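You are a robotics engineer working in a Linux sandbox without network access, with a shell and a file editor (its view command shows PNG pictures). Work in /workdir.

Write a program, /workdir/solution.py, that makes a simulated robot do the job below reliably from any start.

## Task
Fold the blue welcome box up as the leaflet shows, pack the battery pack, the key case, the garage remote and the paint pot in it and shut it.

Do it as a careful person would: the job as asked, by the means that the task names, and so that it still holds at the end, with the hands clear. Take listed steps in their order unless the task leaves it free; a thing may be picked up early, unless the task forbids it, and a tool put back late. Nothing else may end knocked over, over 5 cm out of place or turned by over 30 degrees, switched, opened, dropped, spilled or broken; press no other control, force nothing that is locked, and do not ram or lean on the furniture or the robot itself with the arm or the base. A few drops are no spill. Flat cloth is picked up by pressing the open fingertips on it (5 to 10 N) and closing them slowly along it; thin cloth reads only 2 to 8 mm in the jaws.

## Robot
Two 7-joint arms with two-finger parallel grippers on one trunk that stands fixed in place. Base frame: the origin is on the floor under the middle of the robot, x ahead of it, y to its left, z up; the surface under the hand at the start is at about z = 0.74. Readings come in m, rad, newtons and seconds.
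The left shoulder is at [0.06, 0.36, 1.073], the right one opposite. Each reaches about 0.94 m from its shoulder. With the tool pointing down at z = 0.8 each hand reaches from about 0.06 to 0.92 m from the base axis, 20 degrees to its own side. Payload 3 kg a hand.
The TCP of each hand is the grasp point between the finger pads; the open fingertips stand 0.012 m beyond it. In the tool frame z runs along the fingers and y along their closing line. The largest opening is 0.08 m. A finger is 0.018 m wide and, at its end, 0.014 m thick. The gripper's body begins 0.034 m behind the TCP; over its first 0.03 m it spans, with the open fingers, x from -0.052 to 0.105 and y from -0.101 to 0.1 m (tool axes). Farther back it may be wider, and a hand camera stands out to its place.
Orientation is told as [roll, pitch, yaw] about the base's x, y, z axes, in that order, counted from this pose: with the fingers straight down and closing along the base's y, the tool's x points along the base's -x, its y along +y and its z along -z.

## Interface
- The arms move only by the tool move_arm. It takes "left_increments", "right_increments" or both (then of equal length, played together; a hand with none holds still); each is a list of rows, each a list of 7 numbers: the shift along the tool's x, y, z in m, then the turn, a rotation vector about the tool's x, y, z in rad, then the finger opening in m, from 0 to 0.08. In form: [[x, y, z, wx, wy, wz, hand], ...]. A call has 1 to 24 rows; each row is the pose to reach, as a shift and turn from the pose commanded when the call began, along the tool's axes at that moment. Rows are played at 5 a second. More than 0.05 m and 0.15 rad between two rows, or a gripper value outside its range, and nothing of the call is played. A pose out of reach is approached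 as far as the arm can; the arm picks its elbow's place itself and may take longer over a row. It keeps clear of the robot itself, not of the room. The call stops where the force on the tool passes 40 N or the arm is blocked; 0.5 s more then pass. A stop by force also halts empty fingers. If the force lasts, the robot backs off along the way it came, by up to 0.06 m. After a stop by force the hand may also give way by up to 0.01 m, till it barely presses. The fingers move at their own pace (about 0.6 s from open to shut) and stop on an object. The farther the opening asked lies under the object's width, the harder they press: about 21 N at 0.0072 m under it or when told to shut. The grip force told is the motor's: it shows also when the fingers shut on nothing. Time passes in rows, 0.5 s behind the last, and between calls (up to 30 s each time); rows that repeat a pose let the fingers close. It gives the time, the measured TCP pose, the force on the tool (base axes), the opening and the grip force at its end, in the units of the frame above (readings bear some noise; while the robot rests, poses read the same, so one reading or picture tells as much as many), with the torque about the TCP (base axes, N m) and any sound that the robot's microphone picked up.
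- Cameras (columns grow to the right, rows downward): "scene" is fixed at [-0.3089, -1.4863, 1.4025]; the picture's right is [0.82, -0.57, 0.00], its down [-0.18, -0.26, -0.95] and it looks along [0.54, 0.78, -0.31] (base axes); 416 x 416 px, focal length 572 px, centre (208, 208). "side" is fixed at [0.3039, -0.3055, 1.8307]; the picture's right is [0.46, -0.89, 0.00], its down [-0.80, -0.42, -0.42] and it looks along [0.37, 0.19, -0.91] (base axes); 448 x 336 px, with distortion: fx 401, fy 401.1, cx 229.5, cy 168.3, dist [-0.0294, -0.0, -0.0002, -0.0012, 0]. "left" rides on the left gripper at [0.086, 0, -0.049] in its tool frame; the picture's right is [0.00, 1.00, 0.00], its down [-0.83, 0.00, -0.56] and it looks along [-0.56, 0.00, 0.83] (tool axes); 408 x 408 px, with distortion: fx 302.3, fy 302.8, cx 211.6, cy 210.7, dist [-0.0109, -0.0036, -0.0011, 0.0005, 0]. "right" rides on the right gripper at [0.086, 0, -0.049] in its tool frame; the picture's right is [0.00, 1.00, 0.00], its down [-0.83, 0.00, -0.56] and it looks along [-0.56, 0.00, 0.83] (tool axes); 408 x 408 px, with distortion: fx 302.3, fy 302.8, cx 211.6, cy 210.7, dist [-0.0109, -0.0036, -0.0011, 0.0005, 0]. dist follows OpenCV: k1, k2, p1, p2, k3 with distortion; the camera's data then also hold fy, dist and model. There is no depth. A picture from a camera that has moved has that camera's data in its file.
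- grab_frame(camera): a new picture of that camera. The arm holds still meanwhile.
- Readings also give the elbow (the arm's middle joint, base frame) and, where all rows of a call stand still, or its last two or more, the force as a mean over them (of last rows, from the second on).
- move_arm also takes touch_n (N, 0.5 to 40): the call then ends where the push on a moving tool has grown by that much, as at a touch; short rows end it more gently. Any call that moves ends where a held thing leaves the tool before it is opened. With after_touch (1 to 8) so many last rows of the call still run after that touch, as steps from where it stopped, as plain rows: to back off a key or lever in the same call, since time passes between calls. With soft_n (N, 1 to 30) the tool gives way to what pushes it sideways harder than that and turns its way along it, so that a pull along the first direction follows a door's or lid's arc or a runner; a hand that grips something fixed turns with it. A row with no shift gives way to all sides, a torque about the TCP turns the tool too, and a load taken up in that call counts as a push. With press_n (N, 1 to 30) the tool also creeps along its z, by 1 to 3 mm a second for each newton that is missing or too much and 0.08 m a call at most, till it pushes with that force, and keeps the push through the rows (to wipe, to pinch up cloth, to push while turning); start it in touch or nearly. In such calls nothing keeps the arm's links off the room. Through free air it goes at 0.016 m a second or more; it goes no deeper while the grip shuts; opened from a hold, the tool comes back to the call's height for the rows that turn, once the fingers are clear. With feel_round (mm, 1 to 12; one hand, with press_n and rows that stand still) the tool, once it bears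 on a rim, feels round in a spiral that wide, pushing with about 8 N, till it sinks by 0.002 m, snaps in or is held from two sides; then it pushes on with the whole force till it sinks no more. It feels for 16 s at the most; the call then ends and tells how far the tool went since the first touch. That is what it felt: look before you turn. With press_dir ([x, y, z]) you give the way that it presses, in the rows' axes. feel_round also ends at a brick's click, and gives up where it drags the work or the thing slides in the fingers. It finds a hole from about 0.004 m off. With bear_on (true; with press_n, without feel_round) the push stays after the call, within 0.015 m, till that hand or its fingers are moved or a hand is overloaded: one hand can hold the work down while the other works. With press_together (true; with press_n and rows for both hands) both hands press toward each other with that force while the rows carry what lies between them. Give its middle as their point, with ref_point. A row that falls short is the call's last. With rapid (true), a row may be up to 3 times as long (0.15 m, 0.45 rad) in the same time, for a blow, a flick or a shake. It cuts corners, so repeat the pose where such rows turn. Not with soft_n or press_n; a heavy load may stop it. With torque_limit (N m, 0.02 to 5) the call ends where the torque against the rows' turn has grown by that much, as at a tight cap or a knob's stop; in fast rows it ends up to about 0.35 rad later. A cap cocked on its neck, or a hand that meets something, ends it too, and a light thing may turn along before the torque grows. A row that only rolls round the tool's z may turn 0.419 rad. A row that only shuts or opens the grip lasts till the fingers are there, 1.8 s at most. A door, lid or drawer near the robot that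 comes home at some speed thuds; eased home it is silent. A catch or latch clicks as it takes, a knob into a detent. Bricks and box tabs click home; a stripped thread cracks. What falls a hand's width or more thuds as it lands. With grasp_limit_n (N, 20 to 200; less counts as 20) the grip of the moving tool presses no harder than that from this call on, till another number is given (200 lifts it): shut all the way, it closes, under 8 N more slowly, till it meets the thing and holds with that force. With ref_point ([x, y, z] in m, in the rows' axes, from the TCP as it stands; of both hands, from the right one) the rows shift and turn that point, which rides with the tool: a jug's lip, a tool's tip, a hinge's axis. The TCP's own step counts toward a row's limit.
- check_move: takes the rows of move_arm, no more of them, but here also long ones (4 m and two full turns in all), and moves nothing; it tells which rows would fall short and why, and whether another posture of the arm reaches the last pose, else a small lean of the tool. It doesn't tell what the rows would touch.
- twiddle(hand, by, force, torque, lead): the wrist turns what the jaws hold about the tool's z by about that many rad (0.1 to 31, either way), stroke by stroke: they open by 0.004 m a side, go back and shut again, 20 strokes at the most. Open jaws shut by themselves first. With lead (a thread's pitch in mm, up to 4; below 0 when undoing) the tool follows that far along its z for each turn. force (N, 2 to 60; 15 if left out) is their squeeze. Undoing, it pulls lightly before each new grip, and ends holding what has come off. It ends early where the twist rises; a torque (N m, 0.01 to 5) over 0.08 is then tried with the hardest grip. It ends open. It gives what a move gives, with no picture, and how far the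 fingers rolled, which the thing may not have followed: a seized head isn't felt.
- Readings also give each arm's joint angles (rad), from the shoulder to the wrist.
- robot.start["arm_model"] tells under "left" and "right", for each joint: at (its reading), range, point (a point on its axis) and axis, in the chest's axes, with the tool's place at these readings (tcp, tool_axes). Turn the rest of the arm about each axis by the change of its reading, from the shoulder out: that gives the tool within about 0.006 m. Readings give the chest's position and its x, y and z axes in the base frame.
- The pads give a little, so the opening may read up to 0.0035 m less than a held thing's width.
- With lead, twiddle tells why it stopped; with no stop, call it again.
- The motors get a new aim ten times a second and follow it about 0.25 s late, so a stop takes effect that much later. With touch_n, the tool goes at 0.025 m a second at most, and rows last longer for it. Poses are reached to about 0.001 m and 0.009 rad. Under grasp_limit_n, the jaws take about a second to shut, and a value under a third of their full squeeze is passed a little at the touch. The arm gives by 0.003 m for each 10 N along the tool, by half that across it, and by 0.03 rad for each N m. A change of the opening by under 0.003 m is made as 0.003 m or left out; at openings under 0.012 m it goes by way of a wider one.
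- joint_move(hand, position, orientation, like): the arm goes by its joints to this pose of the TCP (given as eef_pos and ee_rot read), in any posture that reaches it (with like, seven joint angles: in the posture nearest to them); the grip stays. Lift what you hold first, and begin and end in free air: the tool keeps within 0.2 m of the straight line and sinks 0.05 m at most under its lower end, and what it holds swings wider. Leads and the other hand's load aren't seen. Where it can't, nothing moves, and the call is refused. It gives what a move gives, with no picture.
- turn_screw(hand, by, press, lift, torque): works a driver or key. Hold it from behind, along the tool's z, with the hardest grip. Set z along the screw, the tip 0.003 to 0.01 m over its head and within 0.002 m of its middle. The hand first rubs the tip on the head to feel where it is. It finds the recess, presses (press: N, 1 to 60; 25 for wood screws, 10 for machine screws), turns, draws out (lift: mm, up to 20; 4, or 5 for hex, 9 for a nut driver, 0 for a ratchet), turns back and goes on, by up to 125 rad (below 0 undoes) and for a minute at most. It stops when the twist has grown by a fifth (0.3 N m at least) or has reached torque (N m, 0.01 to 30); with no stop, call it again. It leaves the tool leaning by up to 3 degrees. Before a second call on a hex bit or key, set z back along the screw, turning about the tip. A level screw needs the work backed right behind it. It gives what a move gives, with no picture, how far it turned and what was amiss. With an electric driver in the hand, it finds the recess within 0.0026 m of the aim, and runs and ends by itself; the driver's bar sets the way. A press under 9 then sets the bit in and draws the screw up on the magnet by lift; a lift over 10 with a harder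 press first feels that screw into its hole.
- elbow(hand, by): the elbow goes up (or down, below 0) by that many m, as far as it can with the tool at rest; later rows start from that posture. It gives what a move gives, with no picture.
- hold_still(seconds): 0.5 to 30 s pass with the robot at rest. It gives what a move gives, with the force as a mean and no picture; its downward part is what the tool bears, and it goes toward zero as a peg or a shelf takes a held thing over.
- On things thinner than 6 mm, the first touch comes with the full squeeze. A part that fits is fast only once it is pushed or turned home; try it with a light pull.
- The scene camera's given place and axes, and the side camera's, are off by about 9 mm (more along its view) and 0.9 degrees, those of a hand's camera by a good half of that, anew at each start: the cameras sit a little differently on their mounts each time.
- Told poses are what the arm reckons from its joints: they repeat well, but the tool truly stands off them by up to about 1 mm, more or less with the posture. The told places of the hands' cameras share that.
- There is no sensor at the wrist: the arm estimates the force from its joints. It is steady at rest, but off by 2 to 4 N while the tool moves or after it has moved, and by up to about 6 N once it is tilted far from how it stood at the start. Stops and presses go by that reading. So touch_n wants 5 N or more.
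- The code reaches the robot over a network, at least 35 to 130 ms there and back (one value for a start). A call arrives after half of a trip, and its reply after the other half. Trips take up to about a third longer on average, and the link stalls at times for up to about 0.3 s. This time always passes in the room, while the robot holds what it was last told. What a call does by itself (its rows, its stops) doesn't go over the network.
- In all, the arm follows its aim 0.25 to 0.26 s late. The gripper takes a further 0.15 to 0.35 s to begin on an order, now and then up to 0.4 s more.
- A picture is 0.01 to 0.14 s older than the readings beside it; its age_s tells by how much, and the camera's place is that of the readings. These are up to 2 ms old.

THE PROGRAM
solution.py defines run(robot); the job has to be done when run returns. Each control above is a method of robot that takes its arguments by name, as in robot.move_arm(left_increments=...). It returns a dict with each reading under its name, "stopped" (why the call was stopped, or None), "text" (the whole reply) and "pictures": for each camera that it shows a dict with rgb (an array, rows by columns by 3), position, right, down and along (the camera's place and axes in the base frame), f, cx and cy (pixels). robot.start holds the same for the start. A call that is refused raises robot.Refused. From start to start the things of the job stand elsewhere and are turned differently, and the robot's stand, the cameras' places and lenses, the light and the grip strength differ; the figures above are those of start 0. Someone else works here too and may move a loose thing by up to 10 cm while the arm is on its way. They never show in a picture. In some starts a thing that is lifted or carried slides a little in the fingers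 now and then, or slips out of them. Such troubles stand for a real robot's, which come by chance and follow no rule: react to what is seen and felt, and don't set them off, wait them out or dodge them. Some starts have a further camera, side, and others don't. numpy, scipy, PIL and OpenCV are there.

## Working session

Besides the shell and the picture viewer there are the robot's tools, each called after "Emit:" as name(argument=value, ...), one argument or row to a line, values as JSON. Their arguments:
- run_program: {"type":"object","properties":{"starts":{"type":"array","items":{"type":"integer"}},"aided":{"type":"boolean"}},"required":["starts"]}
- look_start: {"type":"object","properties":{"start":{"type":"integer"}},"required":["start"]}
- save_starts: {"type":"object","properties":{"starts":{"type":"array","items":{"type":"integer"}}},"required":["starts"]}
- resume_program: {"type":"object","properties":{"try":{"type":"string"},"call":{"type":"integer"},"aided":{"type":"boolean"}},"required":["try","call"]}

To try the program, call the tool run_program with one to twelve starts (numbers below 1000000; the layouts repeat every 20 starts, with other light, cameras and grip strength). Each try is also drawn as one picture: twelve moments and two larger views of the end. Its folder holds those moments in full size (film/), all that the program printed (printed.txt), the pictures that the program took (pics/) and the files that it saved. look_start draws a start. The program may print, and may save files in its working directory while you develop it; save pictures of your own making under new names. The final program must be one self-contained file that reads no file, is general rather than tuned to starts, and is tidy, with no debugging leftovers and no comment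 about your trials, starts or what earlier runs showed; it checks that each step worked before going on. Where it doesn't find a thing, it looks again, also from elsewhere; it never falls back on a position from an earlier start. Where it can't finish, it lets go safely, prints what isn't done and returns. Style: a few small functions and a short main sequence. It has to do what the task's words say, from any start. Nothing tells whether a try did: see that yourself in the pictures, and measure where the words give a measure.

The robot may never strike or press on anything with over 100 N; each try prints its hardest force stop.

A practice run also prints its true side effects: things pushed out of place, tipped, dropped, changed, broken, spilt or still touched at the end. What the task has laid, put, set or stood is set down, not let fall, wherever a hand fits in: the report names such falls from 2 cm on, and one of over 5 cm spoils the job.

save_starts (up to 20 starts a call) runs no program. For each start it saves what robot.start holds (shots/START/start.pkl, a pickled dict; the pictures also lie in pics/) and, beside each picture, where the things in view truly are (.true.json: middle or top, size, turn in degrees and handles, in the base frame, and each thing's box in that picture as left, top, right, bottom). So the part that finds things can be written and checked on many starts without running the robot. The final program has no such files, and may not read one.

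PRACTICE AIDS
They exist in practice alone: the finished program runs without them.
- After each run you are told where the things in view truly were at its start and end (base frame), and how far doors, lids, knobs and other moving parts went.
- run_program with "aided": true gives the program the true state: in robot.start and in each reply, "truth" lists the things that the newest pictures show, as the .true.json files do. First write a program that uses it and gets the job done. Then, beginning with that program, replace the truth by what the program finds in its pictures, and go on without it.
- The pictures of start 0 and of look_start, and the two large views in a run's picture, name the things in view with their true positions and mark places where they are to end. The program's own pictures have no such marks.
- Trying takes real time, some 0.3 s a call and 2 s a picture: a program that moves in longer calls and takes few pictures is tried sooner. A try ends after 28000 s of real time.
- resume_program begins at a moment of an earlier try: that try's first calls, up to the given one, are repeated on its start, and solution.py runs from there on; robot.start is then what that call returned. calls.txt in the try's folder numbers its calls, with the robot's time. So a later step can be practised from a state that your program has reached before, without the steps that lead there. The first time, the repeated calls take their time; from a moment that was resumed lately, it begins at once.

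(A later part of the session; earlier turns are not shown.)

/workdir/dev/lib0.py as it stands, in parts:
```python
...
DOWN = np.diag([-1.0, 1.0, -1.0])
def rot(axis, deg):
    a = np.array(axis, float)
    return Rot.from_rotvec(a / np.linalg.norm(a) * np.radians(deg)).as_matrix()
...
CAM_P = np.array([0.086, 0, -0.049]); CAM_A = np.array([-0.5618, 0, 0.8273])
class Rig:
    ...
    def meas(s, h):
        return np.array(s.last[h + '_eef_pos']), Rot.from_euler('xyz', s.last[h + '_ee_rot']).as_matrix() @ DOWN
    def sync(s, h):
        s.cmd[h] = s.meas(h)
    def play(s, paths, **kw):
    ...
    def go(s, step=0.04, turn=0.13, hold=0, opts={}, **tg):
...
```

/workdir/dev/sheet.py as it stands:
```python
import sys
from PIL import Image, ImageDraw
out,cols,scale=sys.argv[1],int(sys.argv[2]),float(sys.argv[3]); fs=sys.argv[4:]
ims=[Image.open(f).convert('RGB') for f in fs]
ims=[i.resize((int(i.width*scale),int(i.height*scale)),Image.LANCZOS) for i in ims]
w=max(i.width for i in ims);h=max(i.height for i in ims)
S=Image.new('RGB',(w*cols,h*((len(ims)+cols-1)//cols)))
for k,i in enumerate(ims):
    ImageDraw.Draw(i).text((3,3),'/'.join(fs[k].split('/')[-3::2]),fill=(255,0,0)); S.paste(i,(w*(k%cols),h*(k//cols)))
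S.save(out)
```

View /workdir/tmp/a.png

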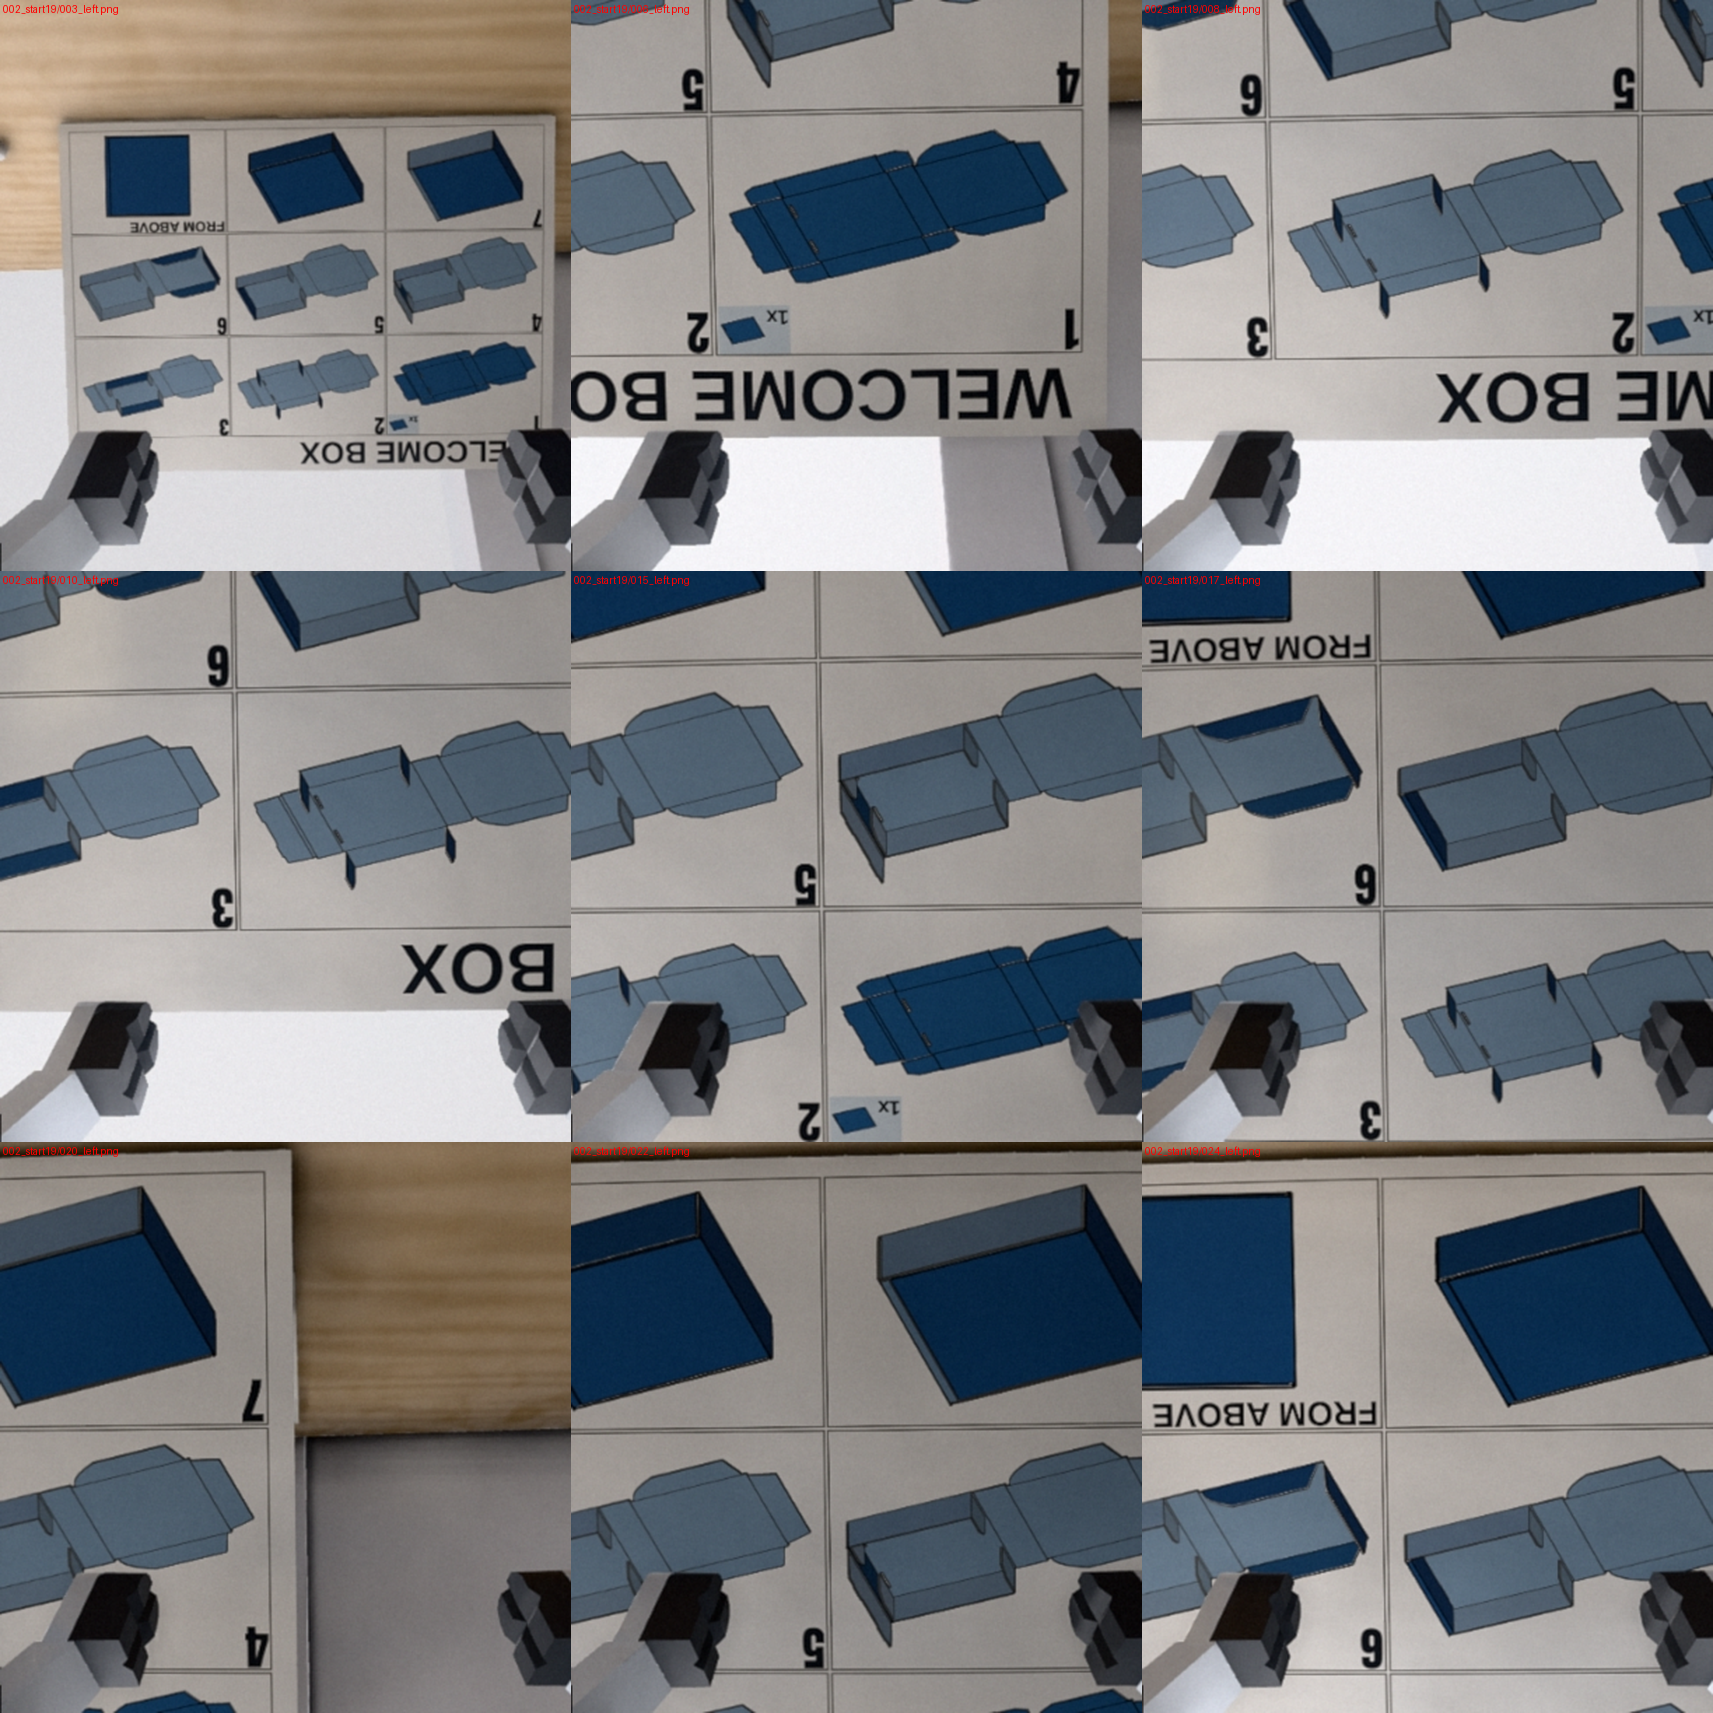

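View /workdir/tmp/b.png

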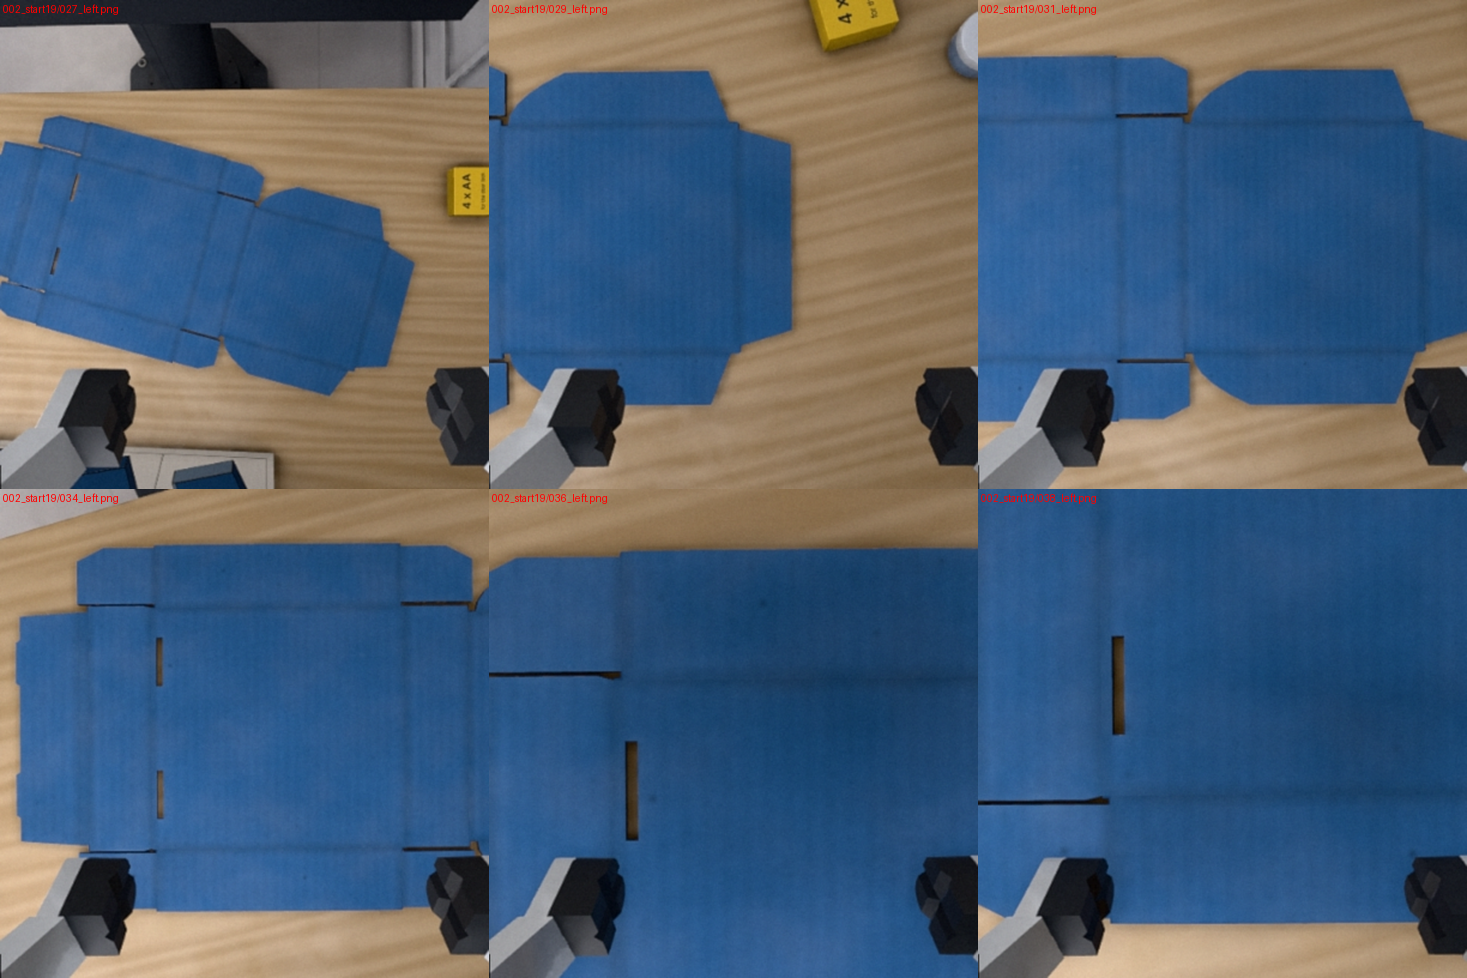

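```bash
cd /workdir; cat >> dev/lib0.py <<'E'

POSES = None
def parts(rep):
    return {t['name'].replace('blue welcome box ', ''): t for t in rep.get('truth', [])}
def ang(rep):
    P = parts(rep); b = P.get('blue welcome box')
    s = ' '.join('%s=%g' % (''.join(w[0] for w in n.split()), t['now']) for n, t in sorted(P.items()) if 'now' in t and abs(t['now']) > 0.4)
    return s + (' | box %s yaw %g tilt %g' % (b['centre'], b['yaw'], b['tilt']) if b else '')
def extra(rep):
    return [l for l in rep['text'].split('\n') if not l.startswith(('clock', 'left_', 'right_', 'chest', 'right joints', 'left joints'))]
E
cat > dev/e2.py <<'E'
def run(robot):
    r = Rig(robot)
    O = np.array([0.5104, -0.0532, 0.74]); B = rot(Z, 5.1)
    def W(x, y, z): return O + B @ np.array([x, y, z]) / 1000
    def loc(p): return (B.T @ (p - O) * 1000).round(1)
    def log(tag, h):
        p, R = r.meas(h)
        print(tag, 't%.1f' % r.last['clock'], 'cmd', loc(r.cmd[h][0]), 'is', loc(p), 'F', (B.T @ r.last[h + '_force']).round(1), ang(r.last), *extra(r.last))
    RR = B @ rot(Z, 90) @ DOWN; RL = B @ rot(Z, -90) @ DOWN
    # photograph the left hand
    Rc = rot(Z, 90) @ rot(Y, -55.8) @ DOWN
    r.go(left=([0.5, 0.1, 0.93], DOWN, 0.03), right=(np.array([0.5, -0.22, 0.97]) - Rc @ CAM_P, Rc, 0.08))
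    robot.grab_frame(camera='right')
    r.go(left=([0.5, 0.1, 0.93], rot(Z, -90) @ DOWN, 0.03))
    robot.grab_frame(camera='right')
    r.go(left=([0.5, -0.03, 0.96], rot(Z, -90) @ DOWN, 0.0), hold=3); print(extra(r.last), r.meas('left')[0])
    robot.grab_frame(camera='right')
    r.sync('left')
    r.go(left=(W(0, 70, 100), RL, 0), right=(W(-112, -170, 100), RR, 0))
    r.go(left=(W(0, 70, 20), RL, 0), right=(W(-112, -170, 18), RR, 0))
    g = robot.grab_frame(camera='right'); print(list(parts(g)))
    for z in (17, 16, 15, 14, 13, 12, 11, 10):
        r.go(left=(W(0, 70, z), RL, 0)); log('L', 'left')
    for z in (14, 13, 12, 11, 10, 9, 11, 12, 12.5):
        r.go(right=(W(-112, -170, z), RR, 0)); log('R', 'right')
    for y in (-164, -163, -162, -161, -160, -159):
        r.go(right=(W(-112, y, 12.5), RR, 0)); log('push', 'right')
    L = 159 - 9 - 93.2
    for a in (5, 10, 15, 20, 30, 40):
        r.go(right=(W(-112, -93.2 - 9 - L * np.cos(np.radians(a)), 12.5 + L * np.sin(np.radians(a))), RR, 0), step=0.003); log('arc %d' % a, 'right')
    robot.grab_frame(camera='right')
    for y in (-135, -120, -104, -140, -95, -140, -85, -130, -75, -130):
        r.go(right=(W(-112, y, 12 + 30), RR, 0), step=0.005); log('shove', 'right')
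    robot.grab_frame(camera='right')
    for k in range(3):
        r.last = robot.hold_still(seconds=5); log('wait', 'right')
E
cat dev/lib0.py dev/e2.py > solution.py
```

```text
(no output)
```

Emit:
run_program(
  starts=[8],
  aided=true,
)

```text
start 8: the program ran to its end; ended at 75 s after 53 calls; force stops 1, the hardest at 40 N; side effects: hb box is still touched; picture: runs/003_start8/film.png
truly, at the start (base frame, m): blue welcome box middle [0.51, -0.053, 0.741], turned 5.0 degrees; battery pack middle [0.555, 0.378, 0.748], turned 77.0 degrees; blue welcome box inside top [0.51, -0.052, 0.743], turned 5.0 degrees; key case middle [0.606, -0.316, 0.749], turned -86.0 degrees; garage remote middle [0.548, -0.416, 0.748], turned 29.0 degrees; paint pot middle [0.714, 0.418, 0.75], turned -119.0 degrees; blue welcome box lid middle [0.489, 0.182, 0.741], turned to 0.0 degrees (shut 90.0, open 0.0); blue welcome box right lid wing middle [0.595, 0.195, 0.741], turned to 0.0 degrees (shut 90.0, open 0.0); blue welcome box lid flap middle [0.48, 0.293, 0.741], turned to 0.0 degrees (shut 90.0, open 0.0); blue welcome box left lid wing middle [0.384, 0.176, 0.741], turned to 0.0 degrees (shut 90.0, open 0.0); blue welcome box back wall middle [0.5, 0.067, 0.741], turned to -0.0 degrees (shut 90.0, open 0.0); blue welcome box inner wall middle [0.526, -0.228, 0.741], turned to 0.0 degrees (shut 90.0, open 0.0); blue welcome box right back ear middle [0.615, 0.077, 0.741], turned to 0.0 degrees (shut 90.0, open 0.0); blue welcome box wall top middle [0.524, -0.201, 0.741], turned to -0.0 degrees (shut 90.0, open 0.0); blue welcome box front wall middle [0.521, -0.174, 0.741], turned to -0.0 degrees (shut 90.0, open 0.0); blue welcome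 box left front ear middle [0.406, -0.186, 0.741], turned to -0.0 degrees (shut 90.0, open 0.0)
truly, at the end (base frame, m): blue welcome box middle [0.512, -0.049, 0.741], turned 3.0 degrees; battery pack middle [0.555, 0.378, 0.748], turned 77.0 degrees; blue welcome box inside top [0.512, -0.048, 0.743], turned 3.0 degrees; key case middle [0.606, -0.316, 0.749], turned -86.0 degrees; garage remote middle [0.548, -0.416, 0.748], turned 29.0 degrees; paint pot middle [0.714, 0.418, 0.75], turned -119.0 degrees; blue welcome box left front ear middle [0.404, -0.178, 0.749], turned to 14.2 degrees (shut 90.0, open 0.0); blue welcome box back wall middle [0.505, 0.071, 0.741], turned to 0.0 degrees (shut 90.0, open 0.0); blue welcome box wall top middle [0.521, -0.197, 0.742], turned to -0.0 degrees (shut 90.0, open 0.0); blue welcome box front wall middle [0.519, -0.17, 0.742], turned to 0.0 degrees (shut 90.0, open 0.0); blue welcome box inner wall middle [0.522, -0.224, 0.742], turned to -0.0 degrees (shut 90.0, open 0.0); blue welcome box left back ear middle [0.39, 0.064, 0.742], turned to 0.1 degrees (shut 90.0, open 0.0); blue welcome box right back ear middle [0.62, 0.077, 0.742], turned to 0.1 degrees (shut 90.0, open 0.0); blue welcome box left side middle [0.396, -0.056, 0.742], turned to 0.1 degrees (shut 90.0, open 0.0); blue welcome box right side middle [0.627, -0.043, 0.742], turned to 0.0 degrees (shut 90.0, open 0.0); blue welcome box lid middle [0.498, 0.186, 0.741], turned to -0.0 degrees (shut 90.0, open 0.0)
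truly, parts that move: blue welcome box lid turns from 90 (shut) to 0 (open) degrees: 0 at the start, 0 to 0 on the way, -0 at the end; blue welcome box right lid wing turns from 90 (shut) to 0 (open) degrees: 0 at the start, 0 to 0 on the way, 0 at the end; blue welcome box lid flap turns from 90 (shut) to 0 (open) degrees: 0 at the start, 0 to 0 on the way, 0 at the end; blue welcome box left lid wing turns from 90 (shut) to 0 (open) degrees: 0 at the start, 0 to 0 on the way, 0 at the end; blue welcome box back wall turns from 90 (shut) to 0 (open) degrees: -0 at the start, -0 to -0 on the way, 0 at the end; blue welcome box inner wall turns from 90 (shut) to 0 (open) degrees: 0 at the start, 0 to 0 on the way, -0 at the end; blue welcome box right back ear turns from 90 (shut) to 0 (open) degrees: 0 at the start, 0 to 0.1 on the way, 0.1 at the end; blue welcome box wall top turns from 90 (shut) to 0 (open) degrees: -0 at the start, -0 to -0 on the way, -0 at the end
ight hand): the force on the tool passed its limit at 40 N (the readings are from after the stop); the commanded pose is now the measured one
shove t37.2 cmd [-113.6 -144.2   46.8] is [-113.6 -144.2   46.8] F [-1.7 -1.1 -0.3] lfe=14.2 | box [0.512, -0.049, 0.741] yaw 3 tilt 0 stops so far: 1, the hardest at 40 N stopped in row 3 (right hand): the force on the tool passed its limit at 40 N (the readings are from after the stop); the commanded pose is now the measured one
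shove t38.8 cmd [-112. -120.   42.] is [-111.5 -120.3   42.3] F [-2.5 -1.7  0.5] lfe=14.2 | box [0.512, -0.049, 0.741] yaw 3 tilt 0 stops so far: 1, the hardest at 40 N
shove t40.1 cmd [-112. -104.   42.] is [-112.  -103.9   42. ] F [-1.8 -2.5  1.7] lfe=14.2 | box [0.512, -0.049, 0.741] yaw 3 tilt 0 stops so far: 1, the hardest at 40 N
shove t42.3 cmd [-112. -140.   42.] is [-111.4 -140.4   42.7] F [-1.9 -0.7  0.5] lfe=14.2 | box [0.512, -0.049, 0.741] yaw 3 tilt 0 stops so far: 1, the hardest at 40 N
shove t44.9 cmd [-112.  -95.   42.] is [-111.3  -94.9   42.3] F [-2.3 -0.6  1.1] lfe=14.2 | box [0.512, -0.049, 0.741] yaw 3 tilt 0 stops so far: 1, the hardest at 40 N
shove t47.4 cmd [-112. -140.   42.] is [-111.5 -140.    42.8] F [-3.8  0.1  1.8] lfe=14.2 | box [0.512, -0.049, 0.741] yaw 3 tilt 0 stops so far: 1, the hardest at 40 N
shove t50.4 cmd [-112.  -85.   42.] is [-111.   -85.3   42.4] F [-1.8 -0.2  0.7] lfe=14.2 | box [0.512, -0.049, 0.741] yaw 3 tilt 0 stops so far: 1, the hardest at 40 N
shove t52.9 cmd [-112. -130.   42.] is [-111.  -129.9   42.8] F [-3.   0.9  2.1] lfe=14.2 | box [0.512, -0.049, 0.741] yaw 3 tilt 0 stops so far: 1, the hardest at 40 N
shove t55.7 cmd [-112.  -75.   42.] is [-111.8  -75.3   42.2] F [-1.9 -2.   1.2] lfe=14.2 | box [0.512, -0.049, 0.741] yaw 3 tilt 0 stops so far: 1, the hardest at 40 N
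shove t58.4 cmd [-112. -130.   42.] is [-111.9 -129.8   42.8] F [-1.8  0.3  0.2] lfe=14.2 | box [0.512, -0.049, 0.741] yaw 3 tilt 0 stops so far: 1, the hardest at 40 N
wait t64.0 cmd [-112. -130.   42.] is [-111.9 -130.    42.8] F [-1.9  0.2  0.2] lfe=14.2 | box [0.512, -0.049, 0.741] yaw 3 tilt 0 stops so far: 1, the hardest at 40 N
wait t69.6 cmd [-112. -130.   42.] is [-111.9 -130.    42.8] F [-1.8  0.2  0.2] lfe=14.2 | box [0.512, -0.049, 0.741] yaw 3 tilt 0 stops so far: 1, the hardest at 40 N
wait t75.1 cmd [-112. -130.   42.] is [-111.9 -130.    42.8] F [-1.8  0.2  0.2] lfe=14.2 | box [0.512, -0.049, 0.741] yaw 3 tilt 0 stops so far: 1, the hardest at 40 N
```

```bash
cd /workdir; d=runs/003_start8; head -34 $d/printed.txt | cut -c1-200; python3 dev/sheet.py tmp/a.png 3 1.2 $d/pics/0*[1-9]*_right.png $d/film/11*
```

```text
[] [ 0.4998 -0.0299  0.9595]
['blue welcome box', 'battery pack', 'inside', 'key case', 'garage remote', 'paint pot', 'left front ear', 'back wall', 'inner wall', 'wall top', 'front wall', 'left back ear', 'right back ear', 'left
L t12.8 cmd [-0. 70. 17.] is [ 0.2 69.3 17.2] F [ 1.4  0.9 -0.2]  | box [0.51, -0.053, 0.741] yaw 5 tilt 0
L t13.5 cmd [-0. 70. 16.] is [ 0.1 69.  16.3] F [ 1.2  1.1 -0.6]  | box [0.51, -0.053, 0.741] yaw 5 tilt 0
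L t14.3 cmd [-0. 70. 15.] is [ 0.  69.2 15.3] F [ 0.9  1.4 -0.2]  | box [0.51, -0.053, 0.741] yaw 5 tilt 0
L t15.0 cmd [-0. 70. 14.] is [ 0.  69.2 15.3] F [0.6 1.9 1.8]  | box [0.51, -0.053, 0.741] yaw 5 tilt 0
L t15.8 cmd [-0. 70. 13.] is [ 0.1 69.2 15.2] F [-0.1  2.6  4.1]  | box [0.51, -0.053, 0.741] yaw 5 tilt 0
L t16.5 cmd [-0. 70. 12.] is [ 0.1 69.2 15.2] F [-0.9  3.3  6.5]  | box [0.51, -0.053, 0.741] yaw 5 tilt 0
L t17.3 cmd [-0. 70. 11.] is [ 0.1 69.1 15.2] F [-1.5  4.1  8.8]  | box [0.51, -0.053, 0.741] yaw 5 tilt 0
L t18.1 cmd [-0. 70. 10.] is [ 0.1 69.1 15.2] F [-2.3  4.7 10.9]  | box [0.511, -0.053, 0.741] yaw 5 tilt 0
R t18.8 cmd [-112. -170.   14.] is [-112.4 -170.3   14. ] F [-1.1  0.1  1.5]  | box [0.511, -0.053, 0.741] yaw 5 tilt 0
R t19.6 cmd [-112. -170.   13.] is [-112.5 -170.3   13.2] F [-1.  -0.2  1.4]  | box [0.511, -0.053, 0.741] yaw 5 tilt 0
R t20.3 cmd [-112. -170.   12.] is [-112.7 -170.1   12.4] F [-1.2 -0.4  1.2]  | box [0.511, -0.053, 0.741] yaw 5 tilt 0
R t21.1 cmd [-112. -170.   11.] is [-112.6 -170.1   11.6] F [-1.1 -0.7  2.5]  | box [0.511, -0.053, 0.741] yaw 5 tilt 0
R t21.8 cmd [-112. -170.   10.] is [-112.6 -170.1   11.6] F [-0.7 -0.8  3.8]  | box [0.511, -0.054, 0.741] yaw 5 tilt 0
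R t22.6 cmd [-112. -170.    9.] is [-112.5 -170.1   11.6] F [-1.2 -1.   6.8]  | box [0.511, -0.054, 0.741] yaw 5 tilt 0
R t23.4 cmd [-112. -170.   11.] is [-112.5 -170.1   11.6] F [-0.5 -0.9  4. ]  | box [0.511, -0.054, 0.741] yaw 5 tilt 0
R t24.1 cmd [-112. -170.   12.] is [-112.8 -170.    11.7] F [-0.8 -0.4  1.2]  | box [0.511, -0.054, 0.741] yaw 5 tilt 0
R t24.9 cmd [-112.  -170.    12.5] is [-112.1 -170.4   12.7] F [-1.5 -0.8  0.8]  | box [0.511, -0.054, 0.741] yaw 5 tilt 0
push t25.6 cmd [-112.  -164.    12.5] is [-112.2 -163.7   12.9] F [-0.4 -0.7  0.7]  | box [0.511, -0.054, 0.741] yaw 5 tilt 0
push t26.4 cmd [-112.  -163.    12.5] is [-112.1 -162.8   13. ] F [-0.6 -0.6  0.7]  | box [0.511, -0.054, 0.741] yaw 5 tilt 0
push t27.1 cmd [-112.  -162.    12.5] is [-111.8 -162.    12.9] F [-1.  -1.3  0.9]  | box [0.511, -0.054, 0.741] yaw 5 tilt 0
push t27.9 cmd [-112.  -161.    12.5] is [-112.7 -162.2   12.9] F [-1.  -3.6  1.1]  | box [0.511, -0.054, 0.741] yaw 5 tilt 0
push t28.6 cmd [-112.  -160.    12.5] is [-112.5 -161.8   12.8] F [-1.2 -4.7  1.1]  | box [0.511, -0.053, 0.741] yaw 5 tilt 0
push t29.4 cmd [-112.  -159.    12.5] is [-112.9 -160.7   12.6] F [-2.8 -6.4  2.1]  | box [0.511, -0.053, 0.741] yaw 5 tilt 0
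arc 5 t30.4 cmd [-112.  -158.8   17.5] is [-112.9 -160.2   17.2] F [-2.8 -5.3  1.8] lfe=4.3 | box [0.511, -0.053, 0.741] yaw 5 tilt 0
arc 10 t31.3 cmd [-112.  -158.1   22.4] is [-112.4 -159.7   22.7] F [-3.5 -5.2  1.5] lfe=9.5 | box [0.511, -0.053, 0.741] yaw 5 tilt 0
arc 15 t32.3 cmd [-112.  -157.1   27.2] is [-112.7 -158.4   27.5] F [-1.2 -6.   0.1] lfe=14.2 | box [0.511, -0.053, 0.741] yaw 5 tilt 0
arc 20 t33.2 cmd [-112.  -155.6   31.9] is [-112.5 -157.1   32.3] F [-2.8 -5.6  1.1] lfe=18.8 | box [0.511, -0.053, 0.741] yaw 5 tilt 0
arc 30 t34.6 cmd [-112.  -151.4   40.9] is [-112.5 -152.7   41.7] F [-1.4 -6.7  1.3] lfe=28.5 | box [0.511, -0.053, 0.741] yaw 5 tilt 0
arc 40 t35.9 cmd [-112.  -145.7   49. ] is [-112.3 -147.5   50. ] F [-2.6 -6.8  2.3] lfe=37.9 | box [0.511, -0.053, 0.741] yaw 5 tilt 0
STOPPED stopped in row 3 (right hand): the force on the tool passed its limit at 40 N (the readings are from after the stop); the commanded pose is now the measured one
shove t37.2 cmd [-113.6 -144.2   46.8] is [-113.6 -144.2   46.8] F [-1.7 -1.1 -0.3] lfe=14.2 | box [0.512, -0.049, 0.741] yaw 3 tilt 0 stops so far: 1, the hardest at 40 N stopped in row 3 (right hand
shove t38.8 cmd [-112. -120.   42.] is [-111.5 -120.3   42.3] F [-2.5 -1.7  0.5] lfe=14.2 | box [0.512, -0.049, 0.741] yaw 3 tilt 0 stops so far: 1, the hardest at 40 N
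```

View /workdir/tmp/a.png

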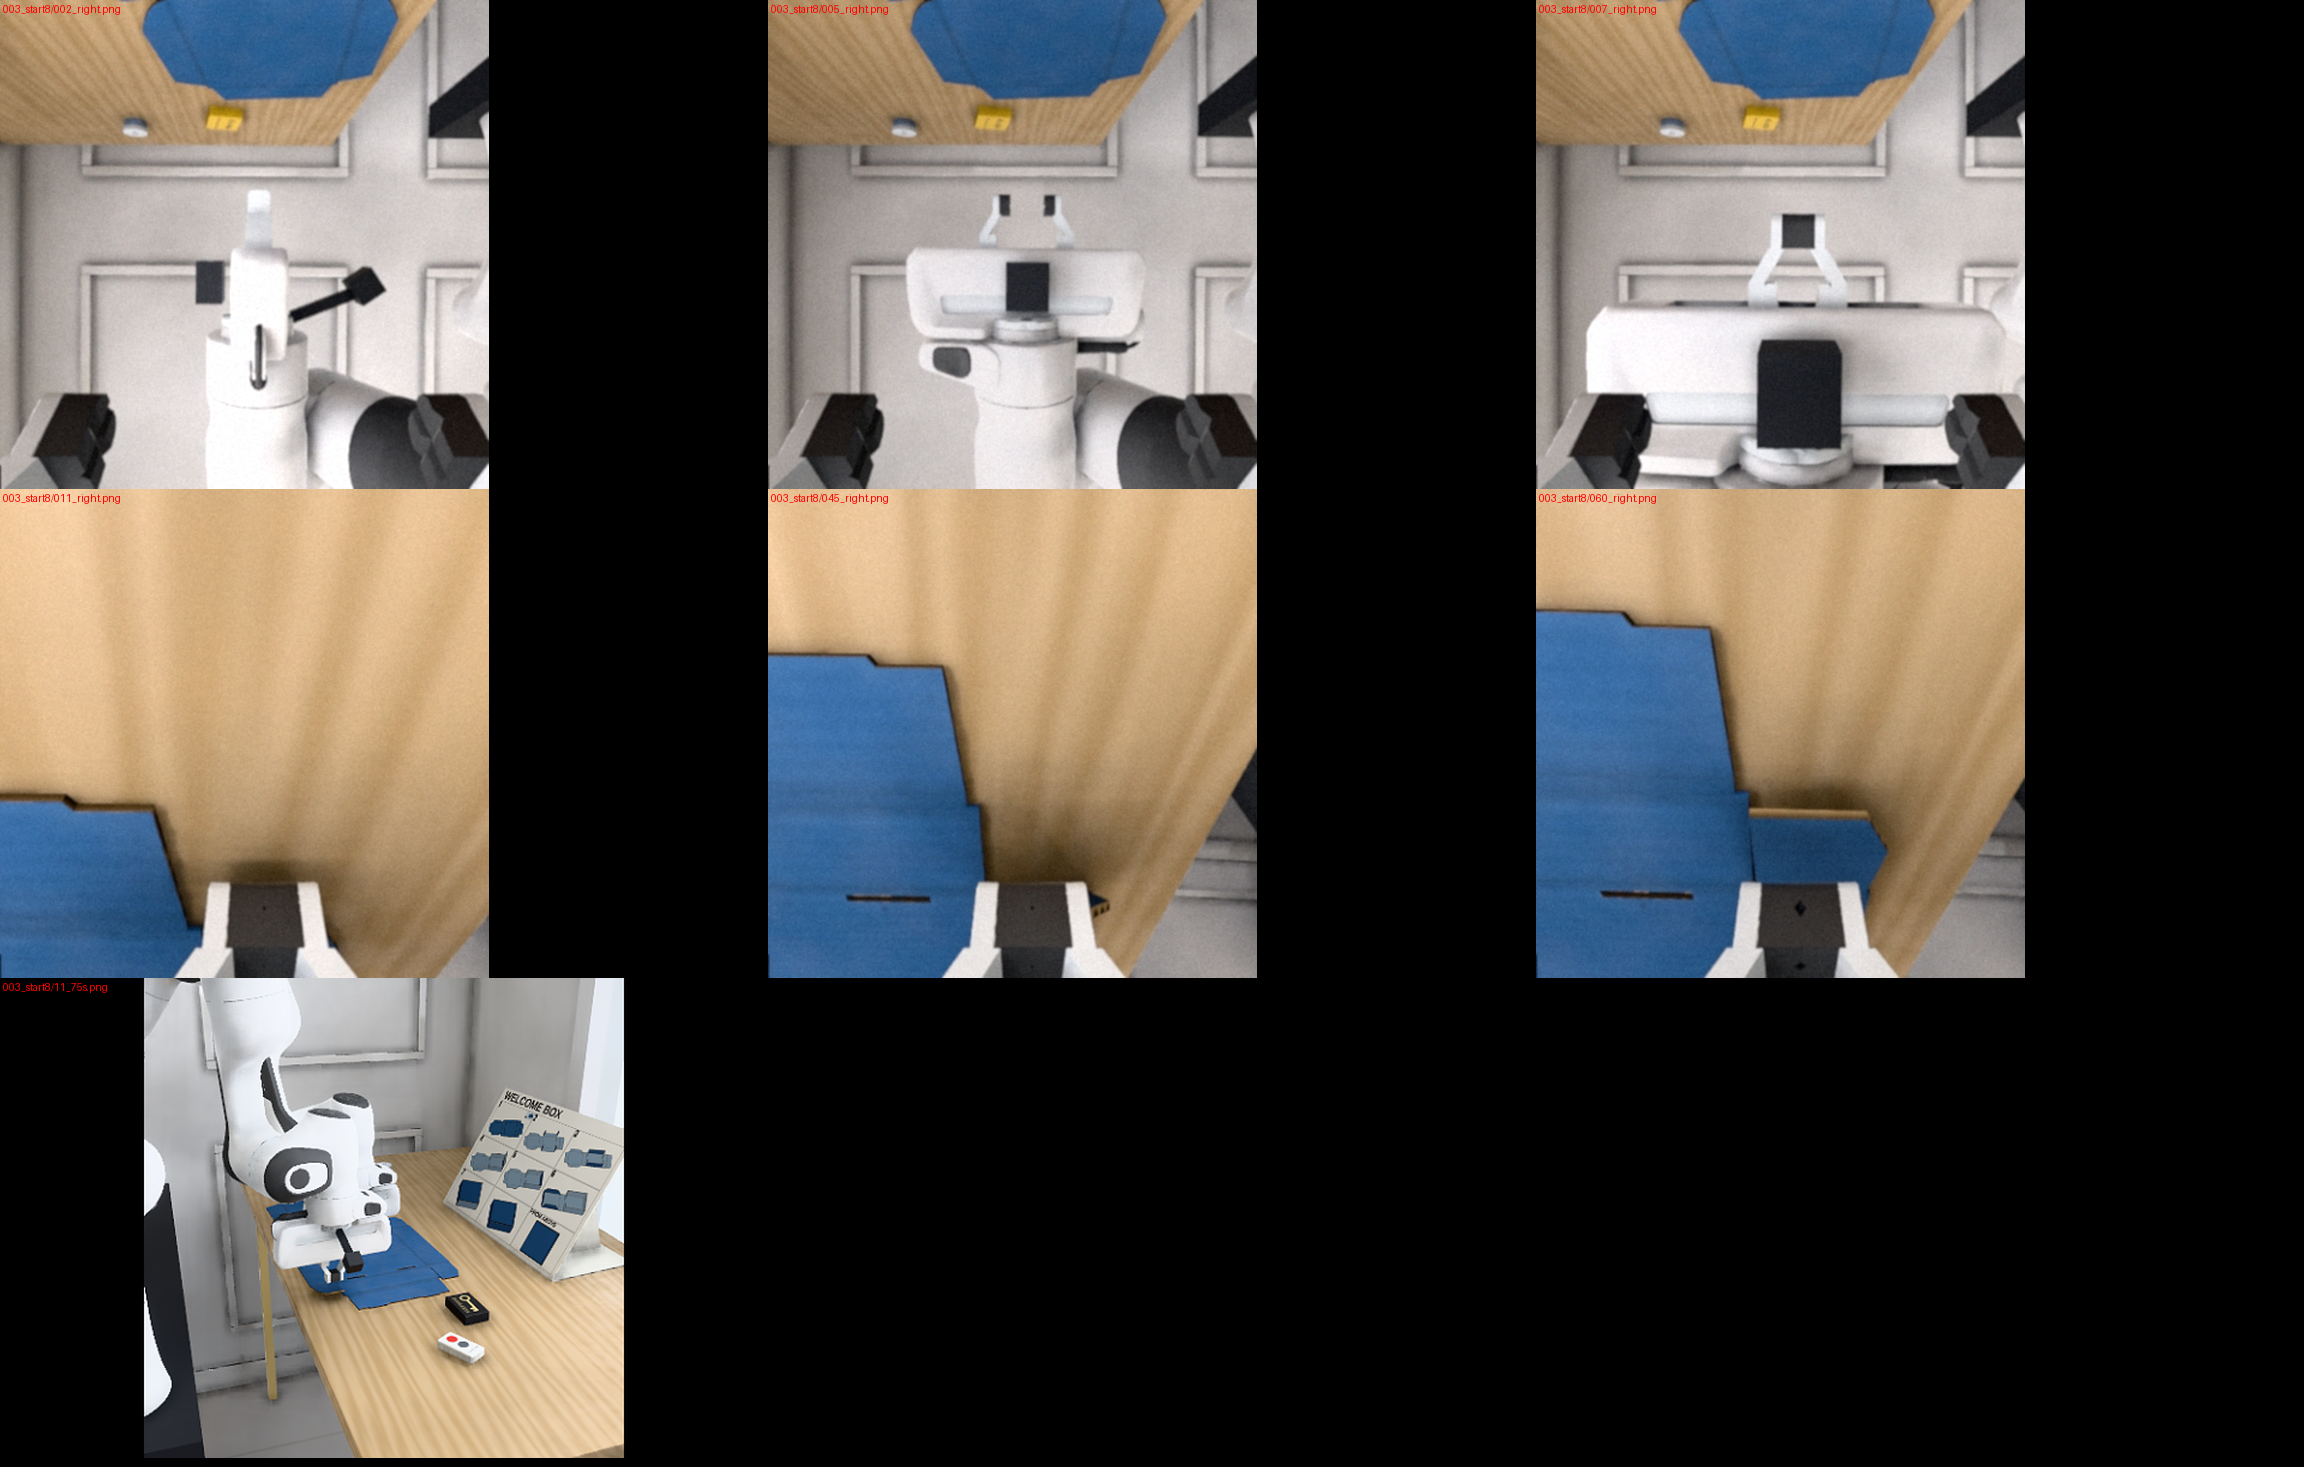

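```bash
cd /workdir; cat > dev/lib1.py <<'E'

class Box:
    def __init__(s, r, x, y, yaw):
        s.r = r; s.O = np.array([x, y, 0.74]); s.B = rot(Z, yaw); s.dz = {'left': 0.0, 'right': 0.0}
    def W(s, h, p):
        return s.O + s.B @ (np.array(p, float) + [0, 0, 12 + s.dz[h]]) / 1000
    def loc(s, h, p):
        return s.B.T @ (p - s.O) * 1000 - [0, 0, 12 + s.dz[h]]
    def R(s, yaw): return s.B @ rot(Z, yaw) @ DOWN
    def log(s, tag, h):
        r = s.r
        print(tag, 't%.1f' % r.last['clock'], 'cmd', s.loc(h, r.cmd[h][0]).round(1), 'd', (s.loc(h, r.meas(h)[0]) - s.loc(h, r.cmd[h][0])).round(1), 'F', (s.B.T @ r.last[h + '_force']).round(1), 'g%.1f' % (r.last[h + '_finger_gap'] * 1000), ang(r.last), *[e for e in extra(r.last) if not e.startswith('stops so')], file=LOG, flush=True)
    def go(s, step=40, hold=0, opts={}, **tg):
        return s.r.go(step=step / 1000, hold=hold, opts=opts, **{h: (s.W(h, p), s.r.cmd[h][1] if yaw is None else s.R(yaw), None if g is None else g / 1000) for h, (p, yaw, g) in tg.items()})
    def at(s, h): return s.loc(h, s.r.cmd[h][0])
    def path(s, h, pts, gaps=None, **kw):
        return s.r.play({h: [(s.W(h, p), s.r.cmd[h][1], s.r.gap[h] if gaps is None else gaps[k] / 1000) for k, p in enumerate(pts)]}, **kw)
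    def up(s, z=80):
        s.go(**{h: ([*s.at(h)[:2], max(z, s.at(h)[2])], None, None) for h in ('left', 'right')})
    def press(s, h, depth=6, z=3):
        p = s.at(h)
        s.go(**{h: ([p[0], p[1], z + 4], None, None)})
        s.go(step=3, **{h: ([p[0], p[1], z - depth], None, None)})
        s.dz[h] += s.loc(h, s.r.meas(h)[0])[2] - z
        s.log('press dz %.1f' % s.dz[h], h)
    def steer(s, h, H, u, L, w, stops, pre=2.8, zc=1.4, dth=6):
        H = np.array([*H, 1.5]); u = np.array([*u, 0.0])
        def C(th, rad):
            c, sn = np.cos(np.radians(th)), np.sin(np.radians(th))
            return H + rad * (u * c + Z * sn) + (zc - 1.5) * (Z * c - u * sn) + u * w
        s.go(**{h: (C(0, L + 4) + 8 * Z, None, None)})
        s.path(h, [C(0, L + 4) + 3 * Z, C(0, L + 4), C(0, L + 4), C(0, L + 2), C(0, L), C(0, L - pre / 2), C(0, L - pre)]); s.log('edge', h)
        a = 0
        for b in stops:
            s.path(h, [C(t, L - pre) for t in np.linspace(a, b, int(np.ceil((b - a) / dth)) + 1)[1:]]); s.log('arc %d' % b, h); a = b
        s.path(h, [C(a, L), C(a, L + 3), C(a, L + 3) + 8 * Z, C(a, L + 3) + 20 * Z]); s.log('free', h)
LOG = open('log.txt', 'w')
E
cat > dev/e3.py <<'E'
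def run(robot):
    r = Rig(robot); b = Box(r, 0.5104, -0.0532, 5.1)
    b.go(left=((-68, 70, 60), -90, 80), right=((-116, -120, 60), 90, 0))
    robot.grab_frame(camera='right')
    b.press('left'); b.press('right', 3); b.go(right=((-116, -120, 15), None, None))
    b.steer('right', (-112, -93.2), (0, -1), 58.5, 9.5, (30, 60, 90))
    b.up(); b.go(left=((68, 70, 60), -90, 80), right=((116, -160, 80), 90, 0))
    robot.grab_frame(camera='right')
    b.press('left')
    b.steer('right', (112, -93.2), (0, -1), 58.5, 9.5, (90, 120))
    b.up(); b.go(left=((116, 120, 80), -90, 0), right=((20, -50, 80), 90, 80))
    robot.grab_frame(camera='left')
    b.go(right=((-10, -35, 80), 90, 80))
    b.press('right'); b.press('left', 3); b.go(left=((116, 120, 15), None, None))
    b.steer('left', (130, 93.1), (0, 1), 54, 9.5, (60, 105))
    b.up(); b.go(left=((-130, 160, 80), -90, 0), right=((-40, -35, 80), 90, 80))
    robot.grab_frame(camera='left')
    b.press('right')
    b.steer('left', (-130, 93.1), (0, 1), 54, 9.5, (112,))
    b.up(100)
    robot.grab_frame(camera='scene'); r.last = robot.hold_still(seconds=0.5); b.log('end', 'left')
E
cat dev/lib0.py dev/lib1.py dev/e3.py > solution.py
```

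```text
(no output)
```

Emit:
run_program(
  starts=[8],
  aided=true,
)

```text
start 8: the program ran to its end; ended at 70 s after 49 calls; force stops 0; side effects: none; picture: runs/004_start8/film.png
truly, at the start (base frame, m): blue welcome box middle [0.51, -0.053, 0.741], turned 5.0 degrees; battery pack middle [0.555, 0.378, 0.748], turned 77.0 degrees; blue welcome box inside top [0.51, -0.052, 0.743], turned 5.0 degrees; key case middle [0.606, -0.316, 0.749], turned -86.0 degrees; garage remote middle [0.548, -0.416, 0.748], turned 29.0 degrees; paint pot middle [0.714, 0.418, 0.75], turned -119.0 degrees; blue welcome box lid middle [0.489, 0.182, 0.741], turned to 0.0 degrees (shut 90.0, open 0.0); blue welcome box right lid wing middle [0.595, 0.195, 0.741], turned to 0.0 degrees (shut 90.0, open 0.0); blue welcome box lid flap middle [0.48, 0.293, 0.741], turned to 0.0 degrees (shut 90.0, open 0.0); blue welcome box left lid wing middle [0.384, 0.176, 0.741], turned to 0.0 degrees (shut 90.0, open 0.0); blue welcome box back wall middle [0.5, 0.067, 0.741], turned to -0.0 degrees (shut 90.0, open 0.0); blue welcome box inner wall middle [0.526, -0.228, 0.741], turned to 0.0 degrees (shut 90.0, open 0.0); blue welcome box right back ear middle [0.615, 0.077, 0.741], turned to 0.0 degrees (shut 90.0, open 0.0); blue welcome box wall top middle [0.524, -0.201, 0.741], turned to -0.0 degrees (shut 90.0, open 0.0); blue welcome box front wall middle [0.521, -0.174, 0.741], turned to -0.0 degrees (shut 90.0, open 0.0); blue welcome box left front ear middle [0.406, -0.186, 0.741], turned to -0.0 degrees (shut 90.0, open 0.0)
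truly, at the end (base frame, m): blue welcome box middle [0.514, -0.054, 0.741], turned 5.0 degrees; battery pack middle [0.555, 0.378, 0.748], turned 77.0 degrees; blue welcome box inside top [0.514, -0.052, 0.743], turned 5.0 degrees; key case middle [0.606, -0.316, 0.749], turned -86.0 degrees; garage remote middle [0.548, -0.416, 0.748], turned 29.0 degrees; paint pot middle [0.714, 0.418, 0.75], turned -119.0 degrees; blue welcome box left back ear middle [0.39, 0.045, 0.764], turned to 55.2 degrees (shut 90.0, open 0.0); blue welcome box left side middle [0.398, -0.064, 0.742], turned to 0.0 degrees (shut 90.0, open 0.0); blue welcome box left front ear middle [0.408, -0.178, 0.762], turned to 43.2 degrees (shut 90.0, open 0.0); blue welcome box front wall middle [0.524, -0.174, 0.742], turned to 0.0 degrees (shut 90.0, open 0.0); blue welcome box wall top middle [0.526, -0.202, 0.742], turned to -0.0 degrees (shut 90.0, open 0.0); blue welcome box back wall middle [0.504, 0.066, 0.742], turned to 0.0 degrees (shut 90.0, open 0.0); blue welcome box inner wall middle [0.528, -0.229, 0.742], turned to -0.0 degrees (shut 90.0, open 0.0); blue welcome box right front ear middle [0.638, -0.152, 0.767], turned to 60.0 degrees (shut 90.0, open 0.0); blue welcome box left lid wing middle [0.388, 0.176, 0.742], turned to 0.0 degrees (shut 90.0, open 0.0); blue welcome box right side middle [0.629, -0.044, 0.742], turned to 0.0 degrees (shut 90.0, open 0.0)
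truly, parts that move: blue welcome box lid turns from 90 (shut) to 0 (open) degrees: 0 at the start, 0 to 0 on the way, -0 at the end; blue welcome box right lid wing turns from 90 (shut) to 0 (open) degrees: 0 at the start, 0 to 0 on the way, 0 at the end; blue welcome box lid flap turns from 90 (shut) to 0 (open) degrees: 0 at the start, 0 to 0 on the way, 0 at the end; blue welcome box left lid wing turns from 90 (shut) to 0 (open) degrees: 0 at the start, 0 to 0 on the way, 0 at the end; blue welcome box back wall turns from 90 (shut) to 0 (open) degrees: -0 at the start, -0 to 0.1 on the way, 0 at the end; blue welcome box inner wall turns from 90 (shut) to 0 (open) degrees: 0 at the start, 0 to 0 on the way, -0 at the end; blue welcome box right back ear turns from 90 (shut) to 0 (open) degrees: 0 at the start, 0 to 102.8 on the way, 50.9 at the end; blue welcome box wall top turns from 90 (shut) to 0 (open) degrees: -0 at the start, -0 to -0 on the way, -0 at the end
```

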